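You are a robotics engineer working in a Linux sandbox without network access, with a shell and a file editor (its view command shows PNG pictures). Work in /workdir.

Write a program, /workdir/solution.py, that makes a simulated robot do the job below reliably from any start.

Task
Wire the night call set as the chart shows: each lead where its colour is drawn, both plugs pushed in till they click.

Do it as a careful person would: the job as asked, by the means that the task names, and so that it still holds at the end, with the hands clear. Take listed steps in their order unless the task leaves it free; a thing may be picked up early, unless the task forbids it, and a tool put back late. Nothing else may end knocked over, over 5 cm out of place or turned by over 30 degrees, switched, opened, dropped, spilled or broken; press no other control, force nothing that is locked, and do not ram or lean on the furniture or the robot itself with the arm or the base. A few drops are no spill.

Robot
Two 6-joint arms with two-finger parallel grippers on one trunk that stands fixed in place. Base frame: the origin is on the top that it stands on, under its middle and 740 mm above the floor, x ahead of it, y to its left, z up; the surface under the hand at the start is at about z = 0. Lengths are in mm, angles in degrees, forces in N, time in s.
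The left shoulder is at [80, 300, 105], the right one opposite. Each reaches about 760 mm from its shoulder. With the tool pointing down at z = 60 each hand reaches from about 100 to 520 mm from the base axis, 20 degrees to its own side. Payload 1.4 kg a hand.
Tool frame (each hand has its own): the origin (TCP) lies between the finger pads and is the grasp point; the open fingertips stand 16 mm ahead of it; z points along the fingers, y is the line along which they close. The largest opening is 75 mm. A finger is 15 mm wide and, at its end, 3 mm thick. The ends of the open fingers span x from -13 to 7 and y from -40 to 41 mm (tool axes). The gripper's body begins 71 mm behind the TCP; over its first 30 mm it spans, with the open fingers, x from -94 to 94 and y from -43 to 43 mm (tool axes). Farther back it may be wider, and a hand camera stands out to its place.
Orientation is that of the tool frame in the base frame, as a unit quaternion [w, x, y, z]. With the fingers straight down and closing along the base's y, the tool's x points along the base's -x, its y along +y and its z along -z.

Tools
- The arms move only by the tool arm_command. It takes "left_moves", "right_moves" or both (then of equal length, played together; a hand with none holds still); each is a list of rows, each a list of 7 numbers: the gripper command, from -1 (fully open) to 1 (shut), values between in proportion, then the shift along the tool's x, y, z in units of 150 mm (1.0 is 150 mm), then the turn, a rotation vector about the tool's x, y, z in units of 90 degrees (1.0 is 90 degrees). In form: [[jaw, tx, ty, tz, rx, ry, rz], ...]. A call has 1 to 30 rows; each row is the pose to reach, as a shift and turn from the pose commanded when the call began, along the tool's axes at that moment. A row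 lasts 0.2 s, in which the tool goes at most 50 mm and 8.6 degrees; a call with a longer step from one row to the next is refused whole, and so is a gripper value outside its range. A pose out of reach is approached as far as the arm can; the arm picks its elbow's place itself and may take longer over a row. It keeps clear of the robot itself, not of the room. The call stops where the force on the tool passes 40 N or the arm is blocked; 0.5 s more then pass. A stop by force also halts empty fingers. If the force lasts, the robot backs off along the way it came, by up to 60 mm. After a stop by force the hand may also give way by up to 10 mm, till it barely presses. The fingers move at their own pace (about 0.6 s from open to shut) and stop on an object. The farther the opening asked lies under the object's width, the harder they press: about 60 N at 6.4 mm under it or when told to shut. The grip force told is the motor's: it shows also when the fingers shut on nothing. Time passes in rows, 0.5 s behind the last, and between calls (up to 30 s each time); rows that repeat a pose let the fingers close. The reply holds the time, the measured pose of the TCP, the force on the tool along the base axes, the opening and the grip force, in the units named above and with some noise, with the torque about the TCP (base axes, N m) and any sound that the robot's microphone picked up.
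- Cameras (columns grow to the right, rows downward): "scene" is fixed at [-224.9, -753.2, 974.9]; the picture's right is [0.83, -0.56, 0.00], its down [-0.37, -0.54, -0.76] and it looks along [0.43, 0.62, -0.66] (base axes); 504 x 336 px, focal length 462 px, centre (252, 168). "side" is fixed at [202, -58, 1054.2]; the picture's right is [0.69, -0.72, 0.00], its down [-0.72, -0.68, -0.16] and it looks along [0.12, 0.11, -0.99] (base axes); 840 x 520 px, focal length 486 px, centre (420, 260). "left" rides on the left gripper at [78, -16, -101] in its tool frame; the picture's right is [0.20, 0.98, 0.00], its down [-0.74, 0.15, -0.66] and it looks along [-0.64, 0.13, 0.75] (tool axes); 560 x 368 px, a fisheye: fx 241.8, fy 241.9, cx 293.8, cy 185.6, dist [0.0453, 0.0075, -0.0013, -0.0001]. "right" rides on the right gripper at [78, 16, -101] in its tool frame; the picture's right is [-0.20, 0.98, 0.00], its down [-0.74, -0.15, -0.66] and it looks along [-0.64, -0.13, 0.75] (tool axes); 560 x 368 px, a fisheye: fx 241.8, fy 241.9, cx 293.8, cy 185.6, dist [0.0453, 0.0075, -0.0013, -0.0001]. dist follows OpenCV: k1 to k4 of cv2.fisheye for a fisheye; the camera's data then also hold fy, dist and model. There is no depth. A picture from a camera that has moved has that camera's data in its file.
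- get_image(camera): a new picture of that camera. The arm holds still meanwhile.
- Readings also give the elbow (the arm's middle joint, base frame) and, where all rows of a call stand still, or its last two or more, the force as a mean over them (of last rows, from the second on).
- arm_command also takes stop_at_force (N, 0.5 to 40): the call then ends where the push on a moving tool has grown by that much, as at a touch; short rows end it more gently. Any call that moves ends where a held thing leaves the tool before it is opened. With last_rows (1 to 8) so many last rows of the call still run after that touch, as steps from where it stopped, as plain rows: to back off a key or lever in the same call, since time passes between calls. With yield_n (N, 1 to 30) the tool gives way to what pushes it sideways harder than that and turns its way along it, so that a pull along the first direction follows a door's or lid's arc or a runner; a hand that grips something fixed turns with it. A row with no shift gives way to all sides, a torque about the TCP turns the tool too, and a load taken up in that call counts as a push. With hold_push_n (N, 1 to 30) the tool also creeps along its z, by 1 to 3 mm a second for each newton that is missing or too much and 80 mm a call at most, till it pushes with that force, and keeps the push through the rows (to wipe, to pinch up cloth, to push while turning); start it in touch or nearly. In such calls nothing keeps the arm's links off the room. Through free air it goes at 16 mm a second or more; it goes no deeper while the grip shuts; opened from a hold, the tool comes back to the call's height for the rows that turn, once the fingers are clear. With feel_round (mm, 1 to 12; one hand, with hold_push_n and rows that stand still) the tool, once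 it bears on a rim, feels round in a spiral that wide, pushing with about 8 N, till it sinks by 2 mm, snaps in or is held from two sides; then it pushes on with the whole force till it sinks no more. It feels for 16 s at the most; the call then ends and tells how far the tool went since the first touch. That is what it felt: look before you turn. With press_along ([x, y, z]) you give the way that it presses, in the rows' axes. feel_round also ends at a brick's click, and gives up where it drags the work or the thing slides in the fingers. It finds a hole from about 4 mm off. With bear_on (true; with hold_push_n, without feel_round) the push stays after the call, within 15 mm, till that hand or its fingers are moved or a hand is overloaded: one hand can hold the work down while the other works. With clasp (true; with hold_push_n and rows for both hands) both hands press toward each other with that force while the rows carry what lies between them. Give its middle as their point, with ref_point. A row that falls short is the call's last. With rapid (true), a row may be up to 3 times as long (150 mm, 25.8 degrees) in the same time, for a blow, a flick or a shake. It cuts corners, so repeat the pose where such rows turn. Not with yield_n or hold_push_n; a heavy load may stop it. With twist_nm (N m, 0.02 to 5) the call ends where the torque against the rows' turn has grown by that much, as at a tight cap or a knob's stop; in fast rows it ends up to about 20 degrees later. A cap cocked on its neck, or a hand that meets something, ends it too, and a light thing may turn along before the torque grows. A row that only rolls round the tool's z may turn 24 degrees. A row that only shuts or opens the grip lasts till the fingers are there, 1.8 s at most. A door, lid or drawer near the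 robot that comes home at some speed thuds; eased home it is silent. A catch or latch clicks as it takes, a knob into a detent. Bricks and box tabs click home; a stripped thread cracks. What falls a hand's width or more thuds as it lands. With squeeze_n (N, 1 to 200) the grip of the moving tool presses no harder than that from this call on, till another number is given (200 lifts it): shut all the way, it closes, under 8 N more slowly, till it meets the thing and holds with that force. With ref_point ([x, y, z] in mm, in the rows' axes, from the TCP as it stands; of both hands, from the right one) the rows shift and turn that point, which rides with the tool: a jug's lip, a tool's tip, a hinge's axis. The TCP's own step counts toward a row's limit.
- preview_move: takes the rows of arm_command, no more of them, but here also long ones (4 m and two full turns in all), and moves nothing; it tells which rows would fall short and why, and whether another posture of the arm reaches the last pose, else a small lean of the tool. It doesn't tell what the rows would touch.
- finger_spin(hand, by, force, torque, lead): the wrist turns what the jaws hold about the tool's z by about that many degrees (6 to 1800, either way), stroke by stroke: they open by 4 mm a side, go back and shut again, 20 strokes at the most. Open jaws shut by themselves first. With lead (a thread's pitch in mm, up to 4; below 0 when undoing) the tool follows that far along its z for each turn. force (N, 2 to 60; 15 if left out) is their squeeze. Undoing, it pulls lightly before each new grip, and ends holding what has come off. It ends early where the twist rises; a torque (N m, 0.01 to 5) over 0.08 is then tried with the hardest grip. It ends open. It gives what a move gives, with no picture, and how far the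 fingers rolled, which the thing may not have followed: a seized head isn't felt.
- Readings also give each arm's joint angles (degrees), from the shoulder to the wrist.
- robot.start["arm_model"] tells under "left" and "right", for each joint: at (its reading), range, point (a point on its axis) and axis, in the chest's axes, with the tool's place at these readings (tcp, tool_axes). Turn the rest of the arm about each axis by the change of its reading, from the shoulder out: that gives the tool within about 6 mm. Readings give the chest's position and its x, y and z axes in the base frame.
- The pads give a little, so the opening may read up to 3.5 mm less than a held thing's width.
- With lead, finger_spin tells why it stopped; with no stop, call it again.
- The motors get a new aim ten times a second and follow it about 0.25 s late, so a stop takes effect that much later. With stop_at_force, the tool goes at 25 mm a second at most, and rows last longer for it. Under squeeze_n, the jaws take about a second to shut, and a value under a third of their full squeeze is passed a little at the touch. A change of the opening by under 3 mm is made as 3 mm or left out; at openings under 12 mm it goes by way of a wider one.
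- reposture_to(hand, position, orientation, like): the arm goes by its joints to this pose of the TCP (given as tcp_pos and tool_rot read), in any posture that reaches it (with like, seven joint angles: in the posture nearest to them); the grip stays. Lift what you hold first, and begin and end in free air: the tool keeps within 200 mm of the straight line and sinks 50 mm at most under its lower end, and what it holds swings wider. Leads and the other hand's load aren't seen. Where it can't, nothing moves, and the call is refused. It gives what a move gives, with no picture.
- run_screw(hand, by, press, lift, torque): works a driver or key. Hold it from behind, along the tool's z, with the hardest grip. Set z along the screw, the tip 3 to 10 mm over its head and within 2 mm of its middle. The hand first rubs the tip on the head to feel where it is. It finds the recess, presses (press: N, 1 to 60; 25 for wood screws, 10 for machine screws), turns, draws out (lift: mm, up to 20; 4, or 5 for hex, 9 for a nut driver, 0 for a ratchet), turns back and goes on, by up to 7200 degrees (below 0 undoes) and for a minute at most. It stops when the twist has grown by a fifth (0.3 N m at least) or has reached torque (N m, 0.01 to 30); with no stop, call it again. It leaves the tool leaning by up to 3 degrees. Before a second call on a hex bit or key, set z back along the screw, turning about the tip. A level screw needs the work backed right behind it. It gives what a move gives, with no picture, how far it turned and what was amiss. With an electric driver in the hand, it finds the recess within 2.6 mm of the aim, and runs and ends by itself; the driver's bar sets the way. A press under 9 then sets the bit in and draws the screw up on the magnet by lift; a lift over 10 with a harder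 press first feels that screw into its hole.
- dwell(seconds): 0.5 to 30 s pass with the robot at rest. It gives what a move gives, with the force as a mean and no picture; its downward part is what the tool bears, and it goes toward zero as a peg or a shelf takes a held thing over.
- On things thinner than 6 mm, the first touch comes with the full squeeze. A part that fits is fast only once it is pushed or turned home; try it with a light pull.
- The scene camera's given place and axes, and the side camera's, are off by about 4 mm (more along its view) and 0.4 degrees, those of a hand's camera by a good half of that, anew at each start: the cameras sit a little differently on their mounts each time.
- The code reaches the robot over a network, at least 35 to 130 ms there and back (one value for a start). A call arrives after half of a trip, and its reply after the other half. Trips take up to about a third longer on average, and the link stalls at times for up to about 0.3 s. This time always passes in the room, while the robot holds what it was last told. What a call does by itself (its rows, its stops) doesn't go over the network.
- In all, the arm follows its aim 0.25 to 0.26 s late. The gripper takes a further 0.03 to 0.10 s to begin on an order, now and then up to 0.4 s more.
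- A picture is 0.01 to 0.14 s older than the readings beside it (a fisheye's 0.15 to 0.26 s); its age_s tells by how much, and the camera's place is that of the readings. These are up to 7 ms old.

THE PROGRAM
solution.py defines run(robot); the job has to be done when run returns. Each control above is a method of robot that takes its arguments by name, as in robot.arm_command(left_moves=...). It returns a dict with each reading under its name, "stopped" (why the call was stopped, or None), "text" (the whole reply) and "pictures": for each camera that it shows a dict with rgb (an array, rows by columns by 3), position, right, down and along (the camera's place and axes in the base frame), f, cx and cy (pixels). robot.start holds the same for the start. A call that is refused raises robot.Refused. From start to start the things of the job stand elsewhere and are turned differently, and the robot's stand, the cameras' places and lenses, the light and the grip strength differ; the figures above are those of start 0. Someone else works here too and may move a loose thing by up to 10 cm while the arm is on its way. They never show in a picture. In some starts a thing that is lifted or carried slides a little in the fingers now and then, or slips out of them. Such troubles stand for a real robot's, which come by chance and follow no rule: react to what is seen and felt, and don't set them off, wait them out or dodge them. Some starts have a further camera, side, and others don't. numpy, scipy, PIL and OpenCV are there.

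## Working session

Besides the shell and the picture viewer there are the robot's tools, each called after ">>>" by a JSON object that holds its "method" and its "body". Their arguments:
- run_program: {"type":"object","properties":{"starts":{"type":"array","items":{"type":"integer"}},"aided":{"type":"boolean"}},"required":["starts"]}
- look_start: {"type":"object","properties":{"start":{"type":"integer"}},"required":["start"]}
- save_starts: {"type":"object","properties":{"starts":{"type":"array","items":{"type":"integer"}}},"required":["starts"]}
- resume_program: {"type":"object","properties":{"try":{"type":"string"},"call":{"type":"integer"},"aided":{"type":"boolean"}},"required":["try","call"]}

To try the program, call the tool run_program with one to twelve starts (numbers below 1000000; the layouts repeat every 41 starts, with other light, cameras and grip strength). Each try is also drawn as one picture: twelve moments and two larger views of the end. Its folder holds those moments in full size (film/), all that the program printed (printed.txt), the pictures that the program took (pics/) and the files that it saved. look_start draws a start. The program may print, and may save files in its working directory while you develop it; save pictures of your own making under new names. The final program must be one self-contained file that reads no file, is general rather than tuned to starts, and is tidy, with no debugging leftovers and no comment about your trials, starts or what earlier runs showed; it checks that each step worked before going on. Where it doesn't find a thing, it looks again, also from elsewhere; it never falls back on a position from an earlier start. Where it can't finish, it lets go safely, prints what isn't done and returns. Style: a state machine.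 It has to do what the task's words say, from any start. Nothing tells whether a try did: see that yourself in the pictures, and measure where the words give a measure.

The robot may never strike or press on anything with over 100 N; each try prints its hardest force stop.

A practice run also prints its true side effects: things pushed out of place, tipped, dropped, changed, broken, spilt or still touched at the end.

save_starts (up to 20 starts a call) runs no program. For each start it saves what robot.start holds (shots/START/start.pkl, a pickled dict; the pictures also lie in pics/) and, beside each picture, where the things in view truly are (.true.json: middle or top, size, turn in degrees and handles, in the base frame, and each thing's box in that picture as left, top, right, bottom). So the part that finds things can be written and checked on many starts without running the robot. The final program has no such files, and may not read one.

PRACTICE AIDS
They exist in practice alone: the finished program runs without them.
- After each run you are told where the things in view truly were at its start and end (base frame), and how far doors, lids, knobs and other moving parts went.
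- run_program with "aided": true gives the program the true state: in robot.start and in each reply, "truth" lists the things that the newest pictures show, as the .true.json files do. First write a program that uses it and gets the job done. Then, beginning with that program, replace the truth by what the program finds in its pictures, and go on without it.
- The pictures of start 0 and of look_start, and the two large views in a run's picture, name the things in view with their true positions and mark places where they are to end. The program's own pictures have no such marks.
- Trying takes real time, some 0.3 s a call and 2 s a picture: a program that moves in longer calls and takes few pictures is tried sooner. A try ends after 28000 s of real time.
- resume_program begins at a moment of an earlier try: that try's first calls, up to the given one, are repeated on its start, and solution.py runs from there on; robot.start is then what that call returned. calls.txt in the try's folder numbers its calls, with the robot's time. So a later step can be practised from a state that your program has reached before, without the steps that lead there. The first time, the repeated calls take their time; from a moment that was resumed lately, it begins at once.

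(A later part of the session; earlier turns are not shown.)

```bash
cd /workdir/dev; cat m6*.py
```

```text
# ---------------------------------------------------------------------------------------------------- the job

class Job:
    """The state machine.  Each state is a method that does one step, checks it and returns the next state."""
    # The cameras' x and z, the hands' tilt, and the cameras' ys (of the left one; the right one's are opposite).
    LOOKOUTS = [(-235, 255, 7, (480, 290, 95)), (-268, 235, -8, (290, 95)), (-160, 220, 4, (540, 360, 40))]
    CHART_LOOKOUTS = [("left", -150, 40, 280), ("right", -150, -40, 280), ("left", -90, 60, 260), ("right", -90, -60, 300)]
    PECKS = [(0, 0), (0, 0), (0, 2), (0, -2), (2, 0), (-2, 0)]
    MOST_ROUNDS, MOST_TROUBLES = 70, 25

    def __init__(self, robot):
        self.rig = Rig(robot)
        self.wiring, self.filled, self.unlocated = None, set(), set(HANDS)
        self.scene, self.plugs = Scene(), []
        self.failed, self.laid = {colour: [] for colour in KINDS}, {colour: [] for colour in KINDS}
        self.errand = self.held = self.lead = self.empty_sag = None
        self.pecks = self.presses = self.troubles = self.rounds = 0

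    def run(self, state=None):
        state = state or self.begin
        while state:
            try:
                state = state()
            except (Trouble, ValueError, IndexError, cv2.error) as trouble:
                print("trouble in %s: %s" % (state.__name__, trouble))
                self.troubles += 1
                state = self.recover if self.troubles < self.MOST_TROUBLES + 5 else self.finish

    # ------------------------------------------------------------ helpers

    def missing(self, colour):
        """How many plugs of a colour aren't in yet."""
        return 2 - sum(self.wiring[socket] == colour for socket in self.filled)

    def lookout(self, hand, x, y, z, tilt):
        """The pose that has the hand's camera at a point, tilted as little more than asked as the wrist allows."""
        for tilt in range(tilt, tilt + 40, 2):
            tool = hand_pose([0, 0, 0], 0, tilt)
            tool = shifted(tool, [x, y, z] - (tool @ self.rig.calibration.mount(hand))[:3, 3])
            if self.rig.reach(hand, tool, 5) is not None:
                return tool
        raise Trouble("a lookout is out of reach")

    def parked(self, hand):
        x, z, tilt, _ = self.LOOKOUTS[0]
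        return self.lookout(hand, x, self.rig.shoulder(hand)[1] + (130 if hand == "left" else -130), z, tilt)

    def way_to(self, hand, goal, height=95):
        """Up, across and down to a goal."""
        first, last = raised(self.rig.tool(hand), height), raised(goal, height)
        halfway = hand_pose((first[:3, 3] + last[:3, 3]) / 2, (bearing(first) + bearing(last)) / 2, TILT)
        return [first] + [halfway] * int(abs(bearing(first) - bearing(last)) > 100) + [last, goal]

    def go_alone(self, hand, goal):
        """Bring one hand to a goal while the other makes room."""
        other = HANDS[hand == "left"]
        self.rig.move({hand: self.way_to(hand, goal), other: [self.parked(other)]}, rest=1)

    def look_over(self, x, z, tilt, ys):
        """What the hands' cameras show of the table from a row of places.  The hands go side by side, well apart."""
        rig, tabletops = self.rig, []
        middle = (rig.shoulder("left")[1] + rig.shoulder("right")[1]) / 2
        stops = [(max(left, middle + 40), min(-right, middle - 40)) for left, right in zip(ys, ys[::-1])]
        for stop in stops if rig.tool("left")[1, 3] + rig.tool("right")[1, 3] > 0 else stops[::-1]:
            rig.move({hand: self.way_to(hand, self.lookout(hand, x, y, z, tilt)) for hand, y in zip(HANDS, stop)}, rest=1)
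            for hand in HANDS:
                view = rig.look(hand, search=hand in self.unlocated)
                self.unlocated -= {hand} if view.marks else set()
                tabletops += [] if hand in self.unlocated else [Tabletop(view)]
        return tabletops

    def tip_in_hand(self):
        return apply(self.held, [self.errand.kind.tip, 0, 0])

    def tip(self, tool):
        """Where the held plug's tip is from its socket's mouth."""
        return apply(tool, self.tip_in_hand()) - [0, SOCKET_Y[self.errand.socket], SOCKET_Z]

    def facing(self, depth, turn=(0, 0, 0)):
        errand = self.errand
        return plug_facing(errand.socket, errand.kind, errand.roll, [depth, *self.PECKS[self.pecks]], turn) @ inverse(self.held)

    def beside_socket(self, depth):
        """The hand's pose that has the held plug before the plain front of the unit."""
        y = SOCKET_Y[self.errand.socket]
        neighbour = SOCKET_Y[np.abs(SOCKET_Y - y).argsort()[1]]
        return shifted(self.facing(depth), [0, 14 * np.sign(neighbour - y), 0])

    def pushing(self, depth, force, turn=(0, 0, 0)):
        """The aim that pushes the plug along its socket with a force."""
        return self.rig.pushing(self.errand.hand, self.facing(depth, turn), self.tip_in_hand(), force) + self.lead

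    def lean(self, depth, force, turn=(0, 0, 0), rows=2):
        """Push, and tell how deep the plug is then and by what turn it is askew."""
        rig, hand = self.rig, self.errand.hand
        rig.send({hand: np.linspace(rig.aim[hand], self.pushing(depth, force, turn), rows + 1)[1:]})
        tool = rig.bent_tool(hand, self.tip_in_hand(), force)
        return self.tip(tool)[0], np.degrees(np.cross([1, 0, 0], (tool @ self.held)[:3, 0]))

    def rock(self, depth, force, turn, angle):
        """Push while the plug's rear end goes round in a small circle, which frees the joints of their friction."""
        circle = np.linspace(0, 2 * np.pi, 7)
        rocks = angle * np.c_[1.5 * np.sin(circle), np.cos(circle), np.sin(circle)]
        self.rig.send({self.errand.hand: [self.pushing(depth, force, np.add(turn, rock)) for rock in rocks]})

    def shut(self):
        rig, hand = self.rig, self.errand.hand
        self.empty_sag, self.pecks, self.presses = rig.sag[hand], 0, 0
        rig.set_jaw(hand, 0)
        self.check_hold()

    def check_hold(self):
        """A plug has to show its width; a cord sinks into the pads, and has only to be alone between them."""
        opening = self.rig.opening(self.errand.hand)
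        if opening > 4.5 if self.errand.behind else abs(opening - (2 * self.errand.radius - 1.5)) > 1.5:
            self.held = None
            raise Trouble("the fingers are shut on %.1f mm" % opening)

    # ------------------------------------------------------------ finding things

    def begin(self):
        rig = self.rig
        for hand in HANDS:
            rig.calibration.locate(View(rig.robot.start["pictures"][hand], hand, rig.angles[hand], rig.opening(hand)), True)
        for hand in HANDS:
            rig.rest_aim(hand)
        return self.survey

    def survey(self):
        """Look over the table and the sockets, from further places while plugs are missing."""
        self.rig.jaw = {hand: 20.0 if self.wiring else 75.0 for hand in HANDS}
        self.errand, self.scene, seen = None, Scene(), []
        for lookout in self.LOOKOUTS:
            for tabletop in self.look_over(*lookout):
                self.scene.add(tabletop)
                seen = distinct(seen + tabletop.plugs(filter(self.missing, KINDS)))
            self.filled = {socket for socket in self.filled if self.scene.in_socket(socket, self.wiring[socket]) is not False}
            self.plugs = [plug for colour in KINDS for plug in [plug for plug in seen if plug.colour == colour][:self.missing(colour)]]
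            unseen = len(SOCKET_Y) - len(self.filled) - sum(plug.fit > 0.75 for plug in self.plugs)
            if len(self.scene.tabletops) >= 8 and not unseen:
                break
        if not self.scene.tabletops:
            raise Trouble("the set isn't seen")
        for plug in self.plugs:
            plug.course = Course(self.scene, plug)
        return self.choose if self.wiring else self.read_chart

    def read_chart(self):
        for hand, x, y, z in self.CHART_LOOKOUTS:
            self.go_alone(hand, self.lookout(hand, x, y, z, 72))
            self.wiring = wiring_on_chart(self.rig.look(hand, learn=False))
            if self.wiring:
                return self.choose
        raise Trouble("the chart can't be read")

    def choose(self):
        self.rounds += 1
        if len(self.filled) == len(SOCKET_Y) or self.rounds > self.MOST_ROUNDS or self.troubles >= self.MOST_TROUBLES:
            return self.finish
        self.errand = Planner(self).reseating()
        if self.errand:
            return self.regrip
        self.errand = Planner(self).choose()
        if self.errand is None:
            raise Trouble("no plug can be reached")
        return self.approach

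    # ------------------------------------------------------------ taking a plug

    def approach(self):
        """Hover over the place to grip, and look at it closely."""
        rig, errand, hand, plug = self.rig, self.errand, self.errand.hand, self.errand.plug
        planned, expected = errand.frame(), errand.in_the_way()
        rig.jaw[hand] = 0.0
        self.go_alone(hand, errand.tool(60))
        tabletop = Tabletop(rig.look(hand))
        self.scene.add(tabletop)
        seen = tabletop.fit_plug(plug.colour, plug.position, plug.yaw) or min(
            tabletop.plugs([plug.colour], plug.position, 45), key=lambda other: distance_of(other.frame, plug.frame), default=None)
        if seen:
            self.plugs[self.plugs.index(plug)] = errand.plug = seen
        errand.plug.course = Course(self.scene, errand.plug)
        if not (errand.behind in errand.plug.course.shown if errand.behind else seen or tabletop.covers(plug)):
            raise Trouble("the %s lead isn't where it was" % plug.colour)
        moved = to_twist(inverse(planned) @ errand.frame())
        if np.linalg.norm(moved[:3]) > 15 or abs(moved[5]) > 25 or errand.in_the_way() > expected + 15:
            return self.choose
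        return self.reach_down if Planner(self).can_grip(hand, errand.tool(0), 3) else self.choose

    def reach_down(self):
        """Come down with shut fingers, so that no cord gets between them, and open them low."""
        rig, errand, hand = self.rig, self.errand, self.errand.hand
        rig.move({hand: [errand.tool(50), errand.tool(2 * errand.kind.radius + 5)]}, pace=20)
        rig.set_jaw(hand, errand.opening)
        rig.move({hand: [errand.tool(-2 if errand.behind else 0)]}, pace=6, learn=False)
        miss = apply(rig.look(hand).tool(), CORNER) - apply(errand.tool(0), CORNER)
        if miss[2] > 4 or np.linalg.norm(miss) > 8:
            raise Trouble("the fingers are held off the %s lead" % errand.plug.colour)
        return self.grip

    def grip(self):
        rig, errand, hand = self.rig, self.errand, self.errand.hand
        self.shut()
        held = inverse(rig.look(hand).tool()) @ errand.frame()
        along, across = unit(held[:3, 0] * [1, 0, 1]), np.array([0, np.sign(held[1, 1]), 0])
        self.held = pose(np.stack([along, across, np.cross(along, across)], axis=1), held[:3, 3] * [1, 0, 1])
        errand.origin = errand.plug.frame
        return self.lift

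    def lift(self):
        """Peel the lead off the table along its cord, so that it sweeps nothing along; a free one till it hangs."""
        rig, errand, hand = self.rig, self.errand, self.errand.hand
        tool, other = raised(rig.tool(hand), 50), Planner(self).mate(errand.plug).course
        points = [tool[:3, 3], above(errand.frame(40), CARRY_HEIGHT)]
        if errand.other_spot is not None:
            near, far = errand.frame(100), other.frame(100)
            points += [above(near, 220), above((near + far) / 2, 300), above(other.frame(20), 400), above(other.frame(-25), FLIGHT_HEIGHT)]
        rig.haul(hand, [tool] + rig.through_air(hand, points, bearing(tool)))
        self.check_hold()
        if errand.other_spot is not None:
            return self.set_down
        return self.lay_down if errand.socket is None else self.carry

    def set_down(self):
        """Carry the hanging lead over all the others, and let its lower plug tip over backward onto its spot."""
        rig, errand, hand, spot = self.rig, self.errand, self.errand.hand, self.errand.other_spot
        goal = [0, SOCKET_Y[errand.socket], 0] if errand.spot is None else errand.spot[:3, 3]
        beside, height, yaw = apply(inverse(spot), goal)[1], HANGING_HEIGHT - errand.behind, yaw_of(spot)
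        rig.glide(hand, rig.through_air(hand, [rig.tool(hand)[:3, 3], above(spot, FLIGHT_HEIGHT, 35)], yaw))
        self.check_hold()
        points = [above(spot, share * height, ahead, part * beside)
                  for share, ahead, part in ((1, 35, 0), (0.82, -20, 0), (0.64, -90, 0.25), (0.43, -105, 0.65))]
        rig.glide(hand, rig.through_air(hand, [rig.tool(hand)[:3, 3], *points], yaw), pace=30)
        errand.other_spot = None
        return self.lay_down if errand.socket is None else self.carry

    def regrip(self):
        """Take hold of a plug that sticks in its socket."""
        rig, errand, hand = self.rig, self.errand, self.errand.hand
        goal = errand.frame() @ inverse(usual_hold(errand.kind))
        rig.jaw[hand] = errand.opening
        self.go_alone(hand, lifted_off(goal))
        rig.look(hand)
        rig.move({hand: [goal]}, pace=6, learn=False)
        self.shut()
        self.held, self.lead = usual_hold(errand.kind), rig.aim[hand] - rig.angles[hand] - rig.sag[hand]
        return self.withdraw

    def lay_down(self):
        """Put the plug on its spot.  One that hangs by its cord is trailed into line on the way."""
        rig, errand, hand = self.rig, self.errand, self.errand.hand
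        self.laid[errand.plug.colour].append(errand.spot[:3, 3])
        part, errand.spot = errand.gripped_part(errand.spot), errand.origin
        goal, ahead = errand.tool(1, part), 0.7 * errand.behind
        points = [rig.tool(hand)[:3, 3], above(part, 100, ahead - 45)]
        rig.haul(hand, rig.through_air(hand, points, bearing(goal)) + [shifted(goal, ahead * part[:3, 0] + [0, 0, 16]), shifted(goal, [0, 0, 12])])
        rig.move({hand: [goal]}, pace=6, learn=False)
        return self.release

    def release(self):
        rig, hand = self.rig, self.errand.hand
        rig.set_jaw(hand, self.errand.opening)
        if self.empty_sag is not None:
            rig.sag[hand] = self.empty_sag
        self.held = self.empty_sag = None
        rig.move({hand: [lifted_off(rig.tool(hand))]}, pace=15, learn=False)
        return self.survey

    # ------------------------------------------------------------ plugging it in

    def carry(self):
        """Bring the plug over its socket."""
        rig, hand = self.rig, self.errand.hand
        goal = raised(self.beside_socket(-22), 100)
        way = rig.through_air(hand, [rig.tool(hand)[:3, 3], raised(goal, CARRY_HEIGHT)[:3, 3]], bearing(goal))
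        rig.haul(hand, way[:-1] + [raised(goal, CARRY_HEIGHT), goal])
        self.check_hold()
        rig.look(hand)
        return self.inspect

    def inspect(self):
        """Find how the plug sits in the fingers now: a light touch on the unit tells how far forward, a picture the rest."""
        rig, errand, hand = self.rig, self.errand, self.errand.hand
        rig.move({hand: [self.beside_socket(-14)]}, pace=18, learn=False)
        rig.send({hand: np.linspace(rig.aim[hand], rig.pushing(hand, self.beside_socket(3), self.tip_in_hand(), 4), 7)[1:]}, rest=1)
        self.check_hold()
        view = rig.look(hand, learn=False)
        for _ in range(2):
            self.held = self.held @ plug_pose([-self.tip(view.tool())[0], 0, 0], 0)
            held = fit_held(view, errand.plug.colour, self.held, self.scene.wood(hand))
            self.held = self.held if held is None else held
        away = shifted(rig.tool(hand), [-11, 0, 0])
        errand.roll = Planner(self).roll_at(hand, errand.socket, self.held)
        shift = to_twist(inverse(usual_hold(errand.kind)) @ self.held)
        if errand.roll is None or abs(shift[0]) > 9 or abs(shift[4]) > 18:
            raise Trouble("the plug sits askew in the fingers")
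        rig.move({hand: [away, self.facing(-13)]}, pace=9, learn=False)
        return self.align

    def align(self):
        """Bring the pin in line with the socket, just short of it."""
        rig, hand, trim = self.rig, self.errand.hand, np.zeros(6)
        for attempt in range(5):
            goal = self.facing(-5)
            rig.settle(hand, self.facing(-13), goal, trim)
            miss = np.linalg.norm((self.tip(rig.look(hand).tool()) - self.tip(goal))[1:])
            if miss < 0.8 + 0.15 * attempt:
                break
            trim = np.clip(trim + 0.8 * (rig.angles_at(hand, goal) - rig.angles[hand]), -2.5, 2.5)
        self.check_hold()
        if miss > 3:
            raise Trouble("the plug can't be brought in line")
        self.lead = rig.aim[hand] - rig.angles[hand] - rig.sag[hand]
        return self.enter

    def enter(self):
        """Push lightly; a pin that stays on the socket's rim is tried again a little beside."""
        rig, entered = self.rig, max(3.2, self.errand.kind.pin / 4)
        rig.clicked = False
        self.lean(-1, 1, rows=3)
        self.lean(0, 7, rows=5)
        depth, _ = self.lean(5, 10)
        if depth < entered and not rig.clicked:
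            self.rock(5, 10, (0, 0, 0), 1.5)
            depth, _ = self.lean(5, 11)
        if depth > entered or rig.clicked:
            return self.press
        self.lean(-8, 0, rows=3)
        if self.pecks + 1 == len(self.PECKS):
            raise Trouble("the plug doesn't find its socket")
        self.pecks += 1
        return self.inspect

    def press(self):
        """Push straight, and harder whenever the plug stands still, till it clicks."""
        rig, hand, pin = self.rig, self.errand.hand, self.errand.kind.pin
        force, strongest, turn, stalls = 10, min(rig.strongest(hand, self.tip_in_hand()), 28), np.zeros(3), 0
        depth, gain = self.tip(rig.bent_tool(hand, self.tip_in_hand(), force))[0], pin - 12
        try:
            while not rig.clicked and stalls < 4:
                goal = min(depth + 5, pin + 1)
                if gain < 3:
                    stalls += force >= strongest
                    force = min(force + 3, strongest * (1 + 0.03 * stalls))
                    if force > 15:
                        self.rock(goal, force - 1, turn, 1.5 + 0.4 * stalls)
                if not rig.clicked:
                    reached, askew = self.lean(goal, force, turn)
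                    depth, gain, turn = reached, reached - depth, np.clip(turn - 0.6 * askew, -3, 3)
            self.lean(min(depth, pin) if not rig.clicked else pin, 0, rows=3)
        except Trouble:
            self.check_hold()
        if not rig.clicked:
            return self.withdraw
        self.filled.add(self.errand.socket)
        return self.release

    def withdraw(self):
        """Draw out a plug that hasn't been heard to click.  One that is all the way in and holds fast is home."""
        rig, hand = self.rig, self.errand.hand
        depth = self.tip(rig.look(hand, learn=False).tool())[0]
        for force in range(-3, -20, -3):
            before = np.inf
            while -6 < depth < before - 2:
                before, (depth, _) = depth, self.lean(depth - 5, force)
        self.lean(depth if depth > 0 else -12, 0, rows=3)
        self.presses += 1
        if depth > self.errand.kind.pin - 2:
            self.filled.add(self.errand.socket)
            return self.release
        if depth > -3 or self.presses > 1 + (self.errand.origin is None):
            raise Trouble("the plug doesn't click")
        return self.inspect

    # ------------------------------------------------------------ when something went wrong, and the end

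    def recover(self):
        """Lay down what the hand still holds, near its socket or else where it came from; then let go and look anew."""
        rig, errand = self.rig, self.errand
        if errand is None:
            return self.survey if self.troubles < self.MOST_TROUBLES else self.finish
        self.failed[errand.plug.colour].append(errand.frame()[:3, 3])
        errand.setbacks += 1
        tool = rig.tool(errand.hand)
        if self.held is None or errand.setbacks > 3 or apply(tool, self.tip_in_hand())[0] > 3 and tool[2, 3] < 65:
            return self.release
        if errand.other_spot is not None:
            errand.spot = errand.origin
        elif errand.spot is None:
            Planner(self).lay_handy(errand, errand.socket)
        if errand.spot is None or errand.setbacks == 3:
            errand.spot = plug_pose([min(tool[0, 3], -90), tool[1, 3], 0], bearing(tool) + 180 * errand.turned)
        rig.move({errand.hand: [shifted(tool, [-12, 0, 0])]}, pace=10, learn=False)
        return self.lay_down

    def finish(self):
        """Leave the hands open and clear, and tell what isn't done."""
        for hand in HANDS:
            try:
                self.rig.set_jaw(hand, 40.0)
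                self.rig.move({hand: self.way_to(hand, self.parked(hand))}, learn=False)
            except Trouble as trouble:
                print("the %s hand isn't parked: %s" % (hand, trouble))
        undone = [colour for colour in KINDS if self.missing(colour)]
        print("Not wired: " + ", ".join(undone) if undone else "All five leads are wired as the chart shows.")


def run(robot):
    Job(robot).run()
```

```bash
cd /workdir/dev; cat m0.py m4.py
```

```text
"""Wire the night call set: five leads, ten plugs, as the chart shows."""
import base64
import copy
import functools
import itertools
import zlib

import cv2
import numpy as np
from scipy.optimize import least_squares
from scipy.spatial.transform import Rotation

# Lengths are in mm, angles in degrees.  Poses are 4 x 4 matrices.  Unless a name says otherwise they are given in
# the set's frame: its origin is on the table under the middle of the row of sockets, x points into the sockets,
# y along the row to the left and z up.

HANDS = ("left", "right")
SOCKET_Y = np.array([315, 210, 118.5, 74.5, 30.5, -13.5, -105, -189, -231, -315])
SOCKET_Z = 42.2

# What is printed on the fronts of the units (names, labels and socket rings): 1 mm a cell, ink from 0 to 7.
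PRINT_SHAPE = (49, 721)
PRINT_CORNER = (360, 79.3)
PRINT = """
@@TEMPLATE@@
"""


class Trouble(Exception):
    """A step didn't go as it should."""


# ---------------------------------------------------------------------------------------------------- geometry

def pose(rotation, position):
    result = np.eye(4)
    result[:3, :3], result[:3, 3] = rotation, position
    return result


def inverse(frame):
    return pose(frame[:3, :3].T, -frame[:3, :3].T @ frame[:3, 3])


def apply(frame, points):
    return np.asarray(points, float) @ frame[:3, :3].T + frame[:3, 3]


def from_twist(twist):
    """The pose that is a shift (first three numbers) and a turn (last three)."""
    return pose(cv2.Rodrigues(np.radians(np.asarray(twist[3:6], float)))[0], twist[:3])


def to_twist(frame):
    return np.r_[frame[:3, 3], Rotation.from_matrix(frame[:3, :3]).as_rotvec(degrees=True)]


def nearest_rotation(matrix):
    u, _, v = np.linalg.svd(matrix)
    return u @ v


def shifted(frame, shift):
    return pose(frame[:3, :3], frame[:3, 3] + shift)


def between(first, last, share):
    turn = to_twist(inverse(first) @ last)[3:]
    return shifted(first @ from_twist(np.r_[0, 0, 0, turn * share]), (last - first)[:3, 3] * share)


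def distance_of(first, last):
    return np.linalg.norm((last - first)[:3, 3])


def unit(vector):
    return vector / np.linalg.norm(vector, axis=-1, keepdims=True)


def grid(xs, ys, zs):
    return np.stack(np.meshgrid(xs, ys, zs, indexing="ij"), axis=-1).reshape(-1, 3).astype(float)


def heading(yaw):
    return np.stack([np.cos(np.radians(yaw)), np.sin(np.radians(yaw)), 0.0 * yaw], axis=-1)


def wrapped(angle):
    return (angle + 180) % 360 - 180


def hand_pose(position, yaw, tilt):
    """Fingers down, leaning forward by tilt, with the hand's camera looking along yaw."""
    turn = Rotation.from_euler("ZY", [yaw, -tilt], degrees=True).as_matrix()
    return pose(turn @ np.diag([-1.0, 1.0, -1.0]), position)


# ---------------------------------------------------------------------------------------------------- moving

CAMERA_REAR = (96, 0, -101)
TILT = 34


class Rig:
    """Moves the arms in the set's frame and takes their pictures.

    The joints are soft and stick: a joint that turns trails its aim by its friction, around a sag that depends on
    the posture and is learnt from the readings.  A push bends each joint by its torque, and the links by a little
    more that the motors don't read.  All this is added to the aim.
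    """
    FRICTION = np.array([0.3, 0.6, 0.75, 0.5, 0.45, 0.35])
    STIFFNESS = np.array([80.0, 80, 80, 10, 10, 10])
    FLEX = np.array([0.0018, 0.0018, 0.0018, 0, 0, 0])

    def __init__(self, robot):
        self.robot, self.reading = robot, robot.start
        self.chains = {hand: Chain(robot.start, hand) for hand in HANDS}
        self.calibration = Calibration(robot.start, self.chains)
        self.angles = {hand: self.chains[hand].home.copy() for hand in HANDS}
        self.aim = {hand: self.chains[hand].home.copy() for hand in HANDS}
        self.sag = {hand: np.zeros(6) for hand in HANDS}
        self.jaw = {hand: 75.0 for hand in HANDS}
        self.clicked = False

    def take(self, reading):
        self.reading = reading
        self.clicked |= any(line.startswith("heard") and ("snap" in line or "click" in line)
                            for line in reading["text"].splitlines())
        for hand, chain in self.chains.items():
            w, x, y, z = reading[hand + "_tool_rot"]
            tool = pose(Rotation.from_quat([x, y, z, w]).as_matrix(), reading[hand + "_tcp_pos"])
            joints = np.array(reading[hand + "_joint angles"])[Chain.JOINTS]
            solved = chain.solve(tool, joints)
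            self.angles[hand] = joints if solved is None else solved

    def tool(self, hand):
        return self.calibration.tool(hand, self.angles[hand])

    def shoulder(self, hand):
        return apply(inverse(self.calibration.set_pose()), self.chains[hand].points[0])

    def opening(self, hand):
        return self.reading[hand + "_grip_width"]

    def reach(self, hand, goal, spare=5):
        """The readings at a pose, or None if a joint would come within spare degrees of its limit or the camera meet the robot."""
        chain = self.chains[hand]
        in_base = self.calibration.set_pose() @ goal
        rear = apply(in_base, CAMERA_REAR)
        ahead, beside, _ = rear - chain.points[0]
        if rear[2] < 150 and (np.hypot(ahead / 80, beside / 145) < 1 or ahead < -25 or np.hypot(*rear[:2]) < 75):
            return None
        swing = np.degrees(np.arctan2(*(in_base[:2, 3] - chain.points[0, :2])[::-1]))
        roll = np.clip(wrapped(yaw_of(in_base) + 180 - swing), -110, 110)
        seed = np.array([swing * chain.axes[0, 2], 15, 110, 35, 90, roll * chain.axes[5, 2]])
        angles = self.calibration.angles_for(hand, goal, seed)
        return angles if angles is not None and chain.margin(angles) > spare else None

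    def aloft(self, hand, point, yaw):
        """A pose at a point in the air, or as near as the arm gets.  With height the hand turns from yaw into the arm's line."""
        outward = (point - self.shoulder(hand)) * [1, 1, 0]
        radius = np.linalg.norm(outward)
        yaw = np.interp(point[2], [60, 240], [yaw, np.degrees(np.arctan2(outward[1], outward[0]))])
        for distance in np.arange(max(radius, 220), 200, -20):
            for tilt in range(TILT, 110, 4):
                tool = hand_pose(point + outward * (distance / radius - 1), yaw, tilt)
                if self.reach(hand, tool, 12) is not None:
                    return tool
        raise Trouble("the way is out of reach")

    def through_air(self, hand, points, yaw):
        """Poses along straight lines from the first point through the others."""
        return [self.aloft(hand, point, yaw) for first, last in zip(points, points[1:])
                for point in np.linspace(first, last, 2 + int(np.linalg.norm(last - first) / 125))[1:]]

    def rest_aim(self, hand):
        """Make the arm's aim the pose that it reads, so that it presses on nothing and its aim is known."""
        self.aim[hand] = self.angles[hand]
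        try:
            self.take(self.robot.reposture_to(hand=hand, position=self.reading[hand + "_tcp_pos"],
                                              orientation=self.reading[hand + "_tool_rot"],
                                              like=self.reading[hand + "_joint angles"]))
        except self.robot.Refused:
            pass

    def rows(self, hand, aims):
        """Rows through the aims, with more of them where a step would be too long."""
        chain, kept, previous = self.chains[hand], [], self.aim[hand]
        for aim in aims:
            aim = np.clip(aim, chain.limits[:, 0] + 1.5, chain.limits[:, 1] - 1.5)
            step = to_twist(inverse(chain.tool_at(previous)) @ chain.tool_at(aim))
            count = int(max(np.linalg.norm(step[:3]) / 46, np.linalg.norm(step[3:]) / 7.8)) + 1
            kept += list(np.linspace(previous, aim, count + 1)[1:])
            previous = aim
        return kept

    def send(self, aims, rest=0):
        """Play the joint aims (a list for each hand), with rest rows at the end."""
        aims = {hand: self.rows(hand, path) for hand, path in aims.items()}
        count = max(len(path) for path in aims.values()) + rest
        for first in range(0, count, 30):
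            moves, last = {}, {}
            for hand, path in aims.items():
                part = (path + [path[-1]] * count)[first:min(first + 30, count)]
                origin = inverse(self.chains[hand].tool_at(self.aim[hand]))
                steps = [to_twist(origin @ self.chains[hand].tool_at(angles)) / [150, 150, 150, 90, 90, 90] for angles in part]
                moves[hand + "_moves"] = [[1 - 2 * self.jaw[hand] / 75, *map(float, step)] for step in steps]
                last[hand] = part[-1]
            try:
                self.take(self.robot.arm_command(**moves))
            except self.robot.Refused as refusal:
                raise Trouble(refusal)
            stop = self.reading["stopped"] or next((line for line in self.reading["text"].splitlines() if "out of reach" in line), None)
            if stop:
                for hand in aims:
                    self.rest_aim(hand)
                raise Trouble(stop)
            self.aim.update(last)

    def plan(self, hand, goals, pace):
        """The readings along straight lines through the goals, at about pace mm a row."""
        angles, here, path = self.angles[hand], self.tool(hand), []
        for goal in goals:
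            rows = int(max(distance_of(here, goal) / pace, np.linalg.norm(to_twist(inverse(here) @ goal)[3:]) / 6.5)) + 1
            shares = np.arange(1, rows + 1) / rows
            for share in np.r_[shares[:-1], 1 - 0.3 / rows, 1] if goal is goals[-1] else shares:
                angles = self.calibration.angles_for(hand, between(here, goal, share), angles)
                if angles is None or self.chains[hand].margin(angles) < -8:
                    raise Trouble("the way is out of reach")
                path.append(angles)
            here = goal
        return path

    def angles_at(self, hand, goal):
        return self.plan(hand, [goal], 1000)[-1]

    def aims_along(self, hand, path):
        """The aims that make the joints follow a path, and the way that each joint turns last."""
        way, previous, aims = np.zeros(6), self.angles[hand], []
        lead = np.clip(self.aim[hand] - self.angles[hand] - self.sag[hand], -self.FRICTION, self.FRICTION)
        for angles in path:
            turning = np.abs(angles - previous) > 0.1
            way = np.where(turning, np.sign(angles - previous), way)
            previous = np.where(turning, angles, previous)
            lead = np.where(turning, 0.8 * way * self.FRICTION, lead)
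            aims.append(angles + self.sag[hand] + lead)
        return aims, way

    def move(self, goals, pace=45, rest=0, learn=True):
        """Move each hand along straight lines through its goals.  Only from a hand that touches nothing is the sag learnt."""
        plans = {hand: self.aims_along(hand, self.plan(hand, poses, pace)) for hand, poses in goals.items()}
        self.send({hand: aims for hand, (aims, _) in plans.items()}, rest)
        for hand, (_, way) in plans.items():
            self.check_arrival(hand, goals[hand][-1])
            if learn:
                lead = self.aim[hand] - self.angles[hand] - self.sag[hand]
                friction = np.where(way != 0, 0.8 * way * self.FRICTION, np.clip(lead, -self.FRICTION, self.FRICTION))
                self.sag[hand] = np.clip(self.sag[hand] + 0.5 * np.clip(lead - friction, -0.6, 0.6), -2.5, 2.5)

    def check_arrival(self, hand, goal):
        if distance_of(self.tool(hand), goal) > 25 + goal[2, 3] / 25:
            self.rest_aim(hand)
            raise Trouble("the %s hand is held back" % hand)

    def haul(self, hand, goals, pace=30):
        """Move in short stretches, so that a cord that snags is noticed before it pulls hard."""
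        for first, last in zip([self.tool(hand)] + goals, goals):
            for share in np.linspace(0, 1, 1 + int(np.ceil((distance_of(first, last) - 1) / 110)))[1:]:
                self.move({hand: [between(first, last, share)]}, pace, learn=60 < last[2, 3] < 150)

    def glide(self, hand, goals, pace=42):
        """Move so that a hanging lead doesn't begin to swing: each change of speed is spread over the six rows that a swing lasts."""
        path = self.plan(hand, goals, pace)
        path = [self.angles[hand]] * 5 + path + path[-1:] * 4
        self.send({hand: self.aims_along(hand, [np.mean(path[row:row + 6], axis=0) for row in range(len(path) - 4)])[0]})
        self.check_arrival(hand, goals[-1])

    def settle(self, hand, start, goal, trim):
        """Go from start to the nearby goal so that every joint arrives from one side, which ends repeatably."""
        first, last = (self.angles_at(hand, place) + self.sag[hand] + trim for place in (start, goal))
        way = np.where(last - first < -0.15, -1, 1)
        lead = way * self.FRICTION
        self.send({hand: [first - lead, first - lead - 0.5 * way, first, first + lead]
                   + [first + (last - first) * share + lead for share in (0.4, 0.7, 0.9, 1)]})

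    def torques(self, hand, angles, point, force):
        """The joints' torques while a point of the tool pushes along x."""
        levers = np.degrees(self.chains[hand].jacobian(angles + self.calibration.error(hand), point)[:3]) / 1000
        return levers.T @ self.calibration.set_pose()[:3, 0] * force

    def pushing(self, hand, goal, point, force):
        """The aim that keeps the tool at goal while a point of it pushes along x."""
        angles = self.angles_at(hand, goal)
        return angles + self.sag[hand] + np.degrees(self.torques(hand, angles, point, force) * (1 / self.STIFFNESS + self.FLEX))

    def strongest(self, hand, point):
        """The push along x, by a point of the tool, at which a joint gives way nearly as far as the arm allows."""
        return 24 / np.abs(np.degrees(self.torques(hand, self.angles[hand], point, 1) / self.STIFFNESS)).max()

    def bent_tool(self, hand, point, force):
        """Where the tool is while a point of it pushes along x."""
        angles = self.angles[hand]
        return self.calibration.tool(hand, angles - np.degrees(self.torques(hand, angles, point, force) * self.FLEX))

    def set_jaw(self, hand, opening):
        """Open or shut the fingers.  A stop halts them, so they are then told once more."""
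        self.jaw[hand] = opening
        try:
            self.send({hand: [self.aim[hand]]}, rest=1)
        except Trouble:
            self.send({hand: [self.aim[hand]]}, rest=1)

    def look(self, hand, search=False, learn=True):
        """A picture with its pose.  Without learn it leaves the calibration alone, as for an arm that is bent by a push."""
        picture = self.robot.get_image(camera=hand)["pictures"][hand]
        angles = self.chains[hand].solve(camera_pose(picture) @ inverse(self.calibration.nominal[hand]), self.angles[hand])
        view = View(picture, hand, self.angles[hand] if angles is None else angles, self.opening(hand))
        (self.calibration if learn else copy.deepcopy(self.calibration)).locate(view, search)
        return view
```

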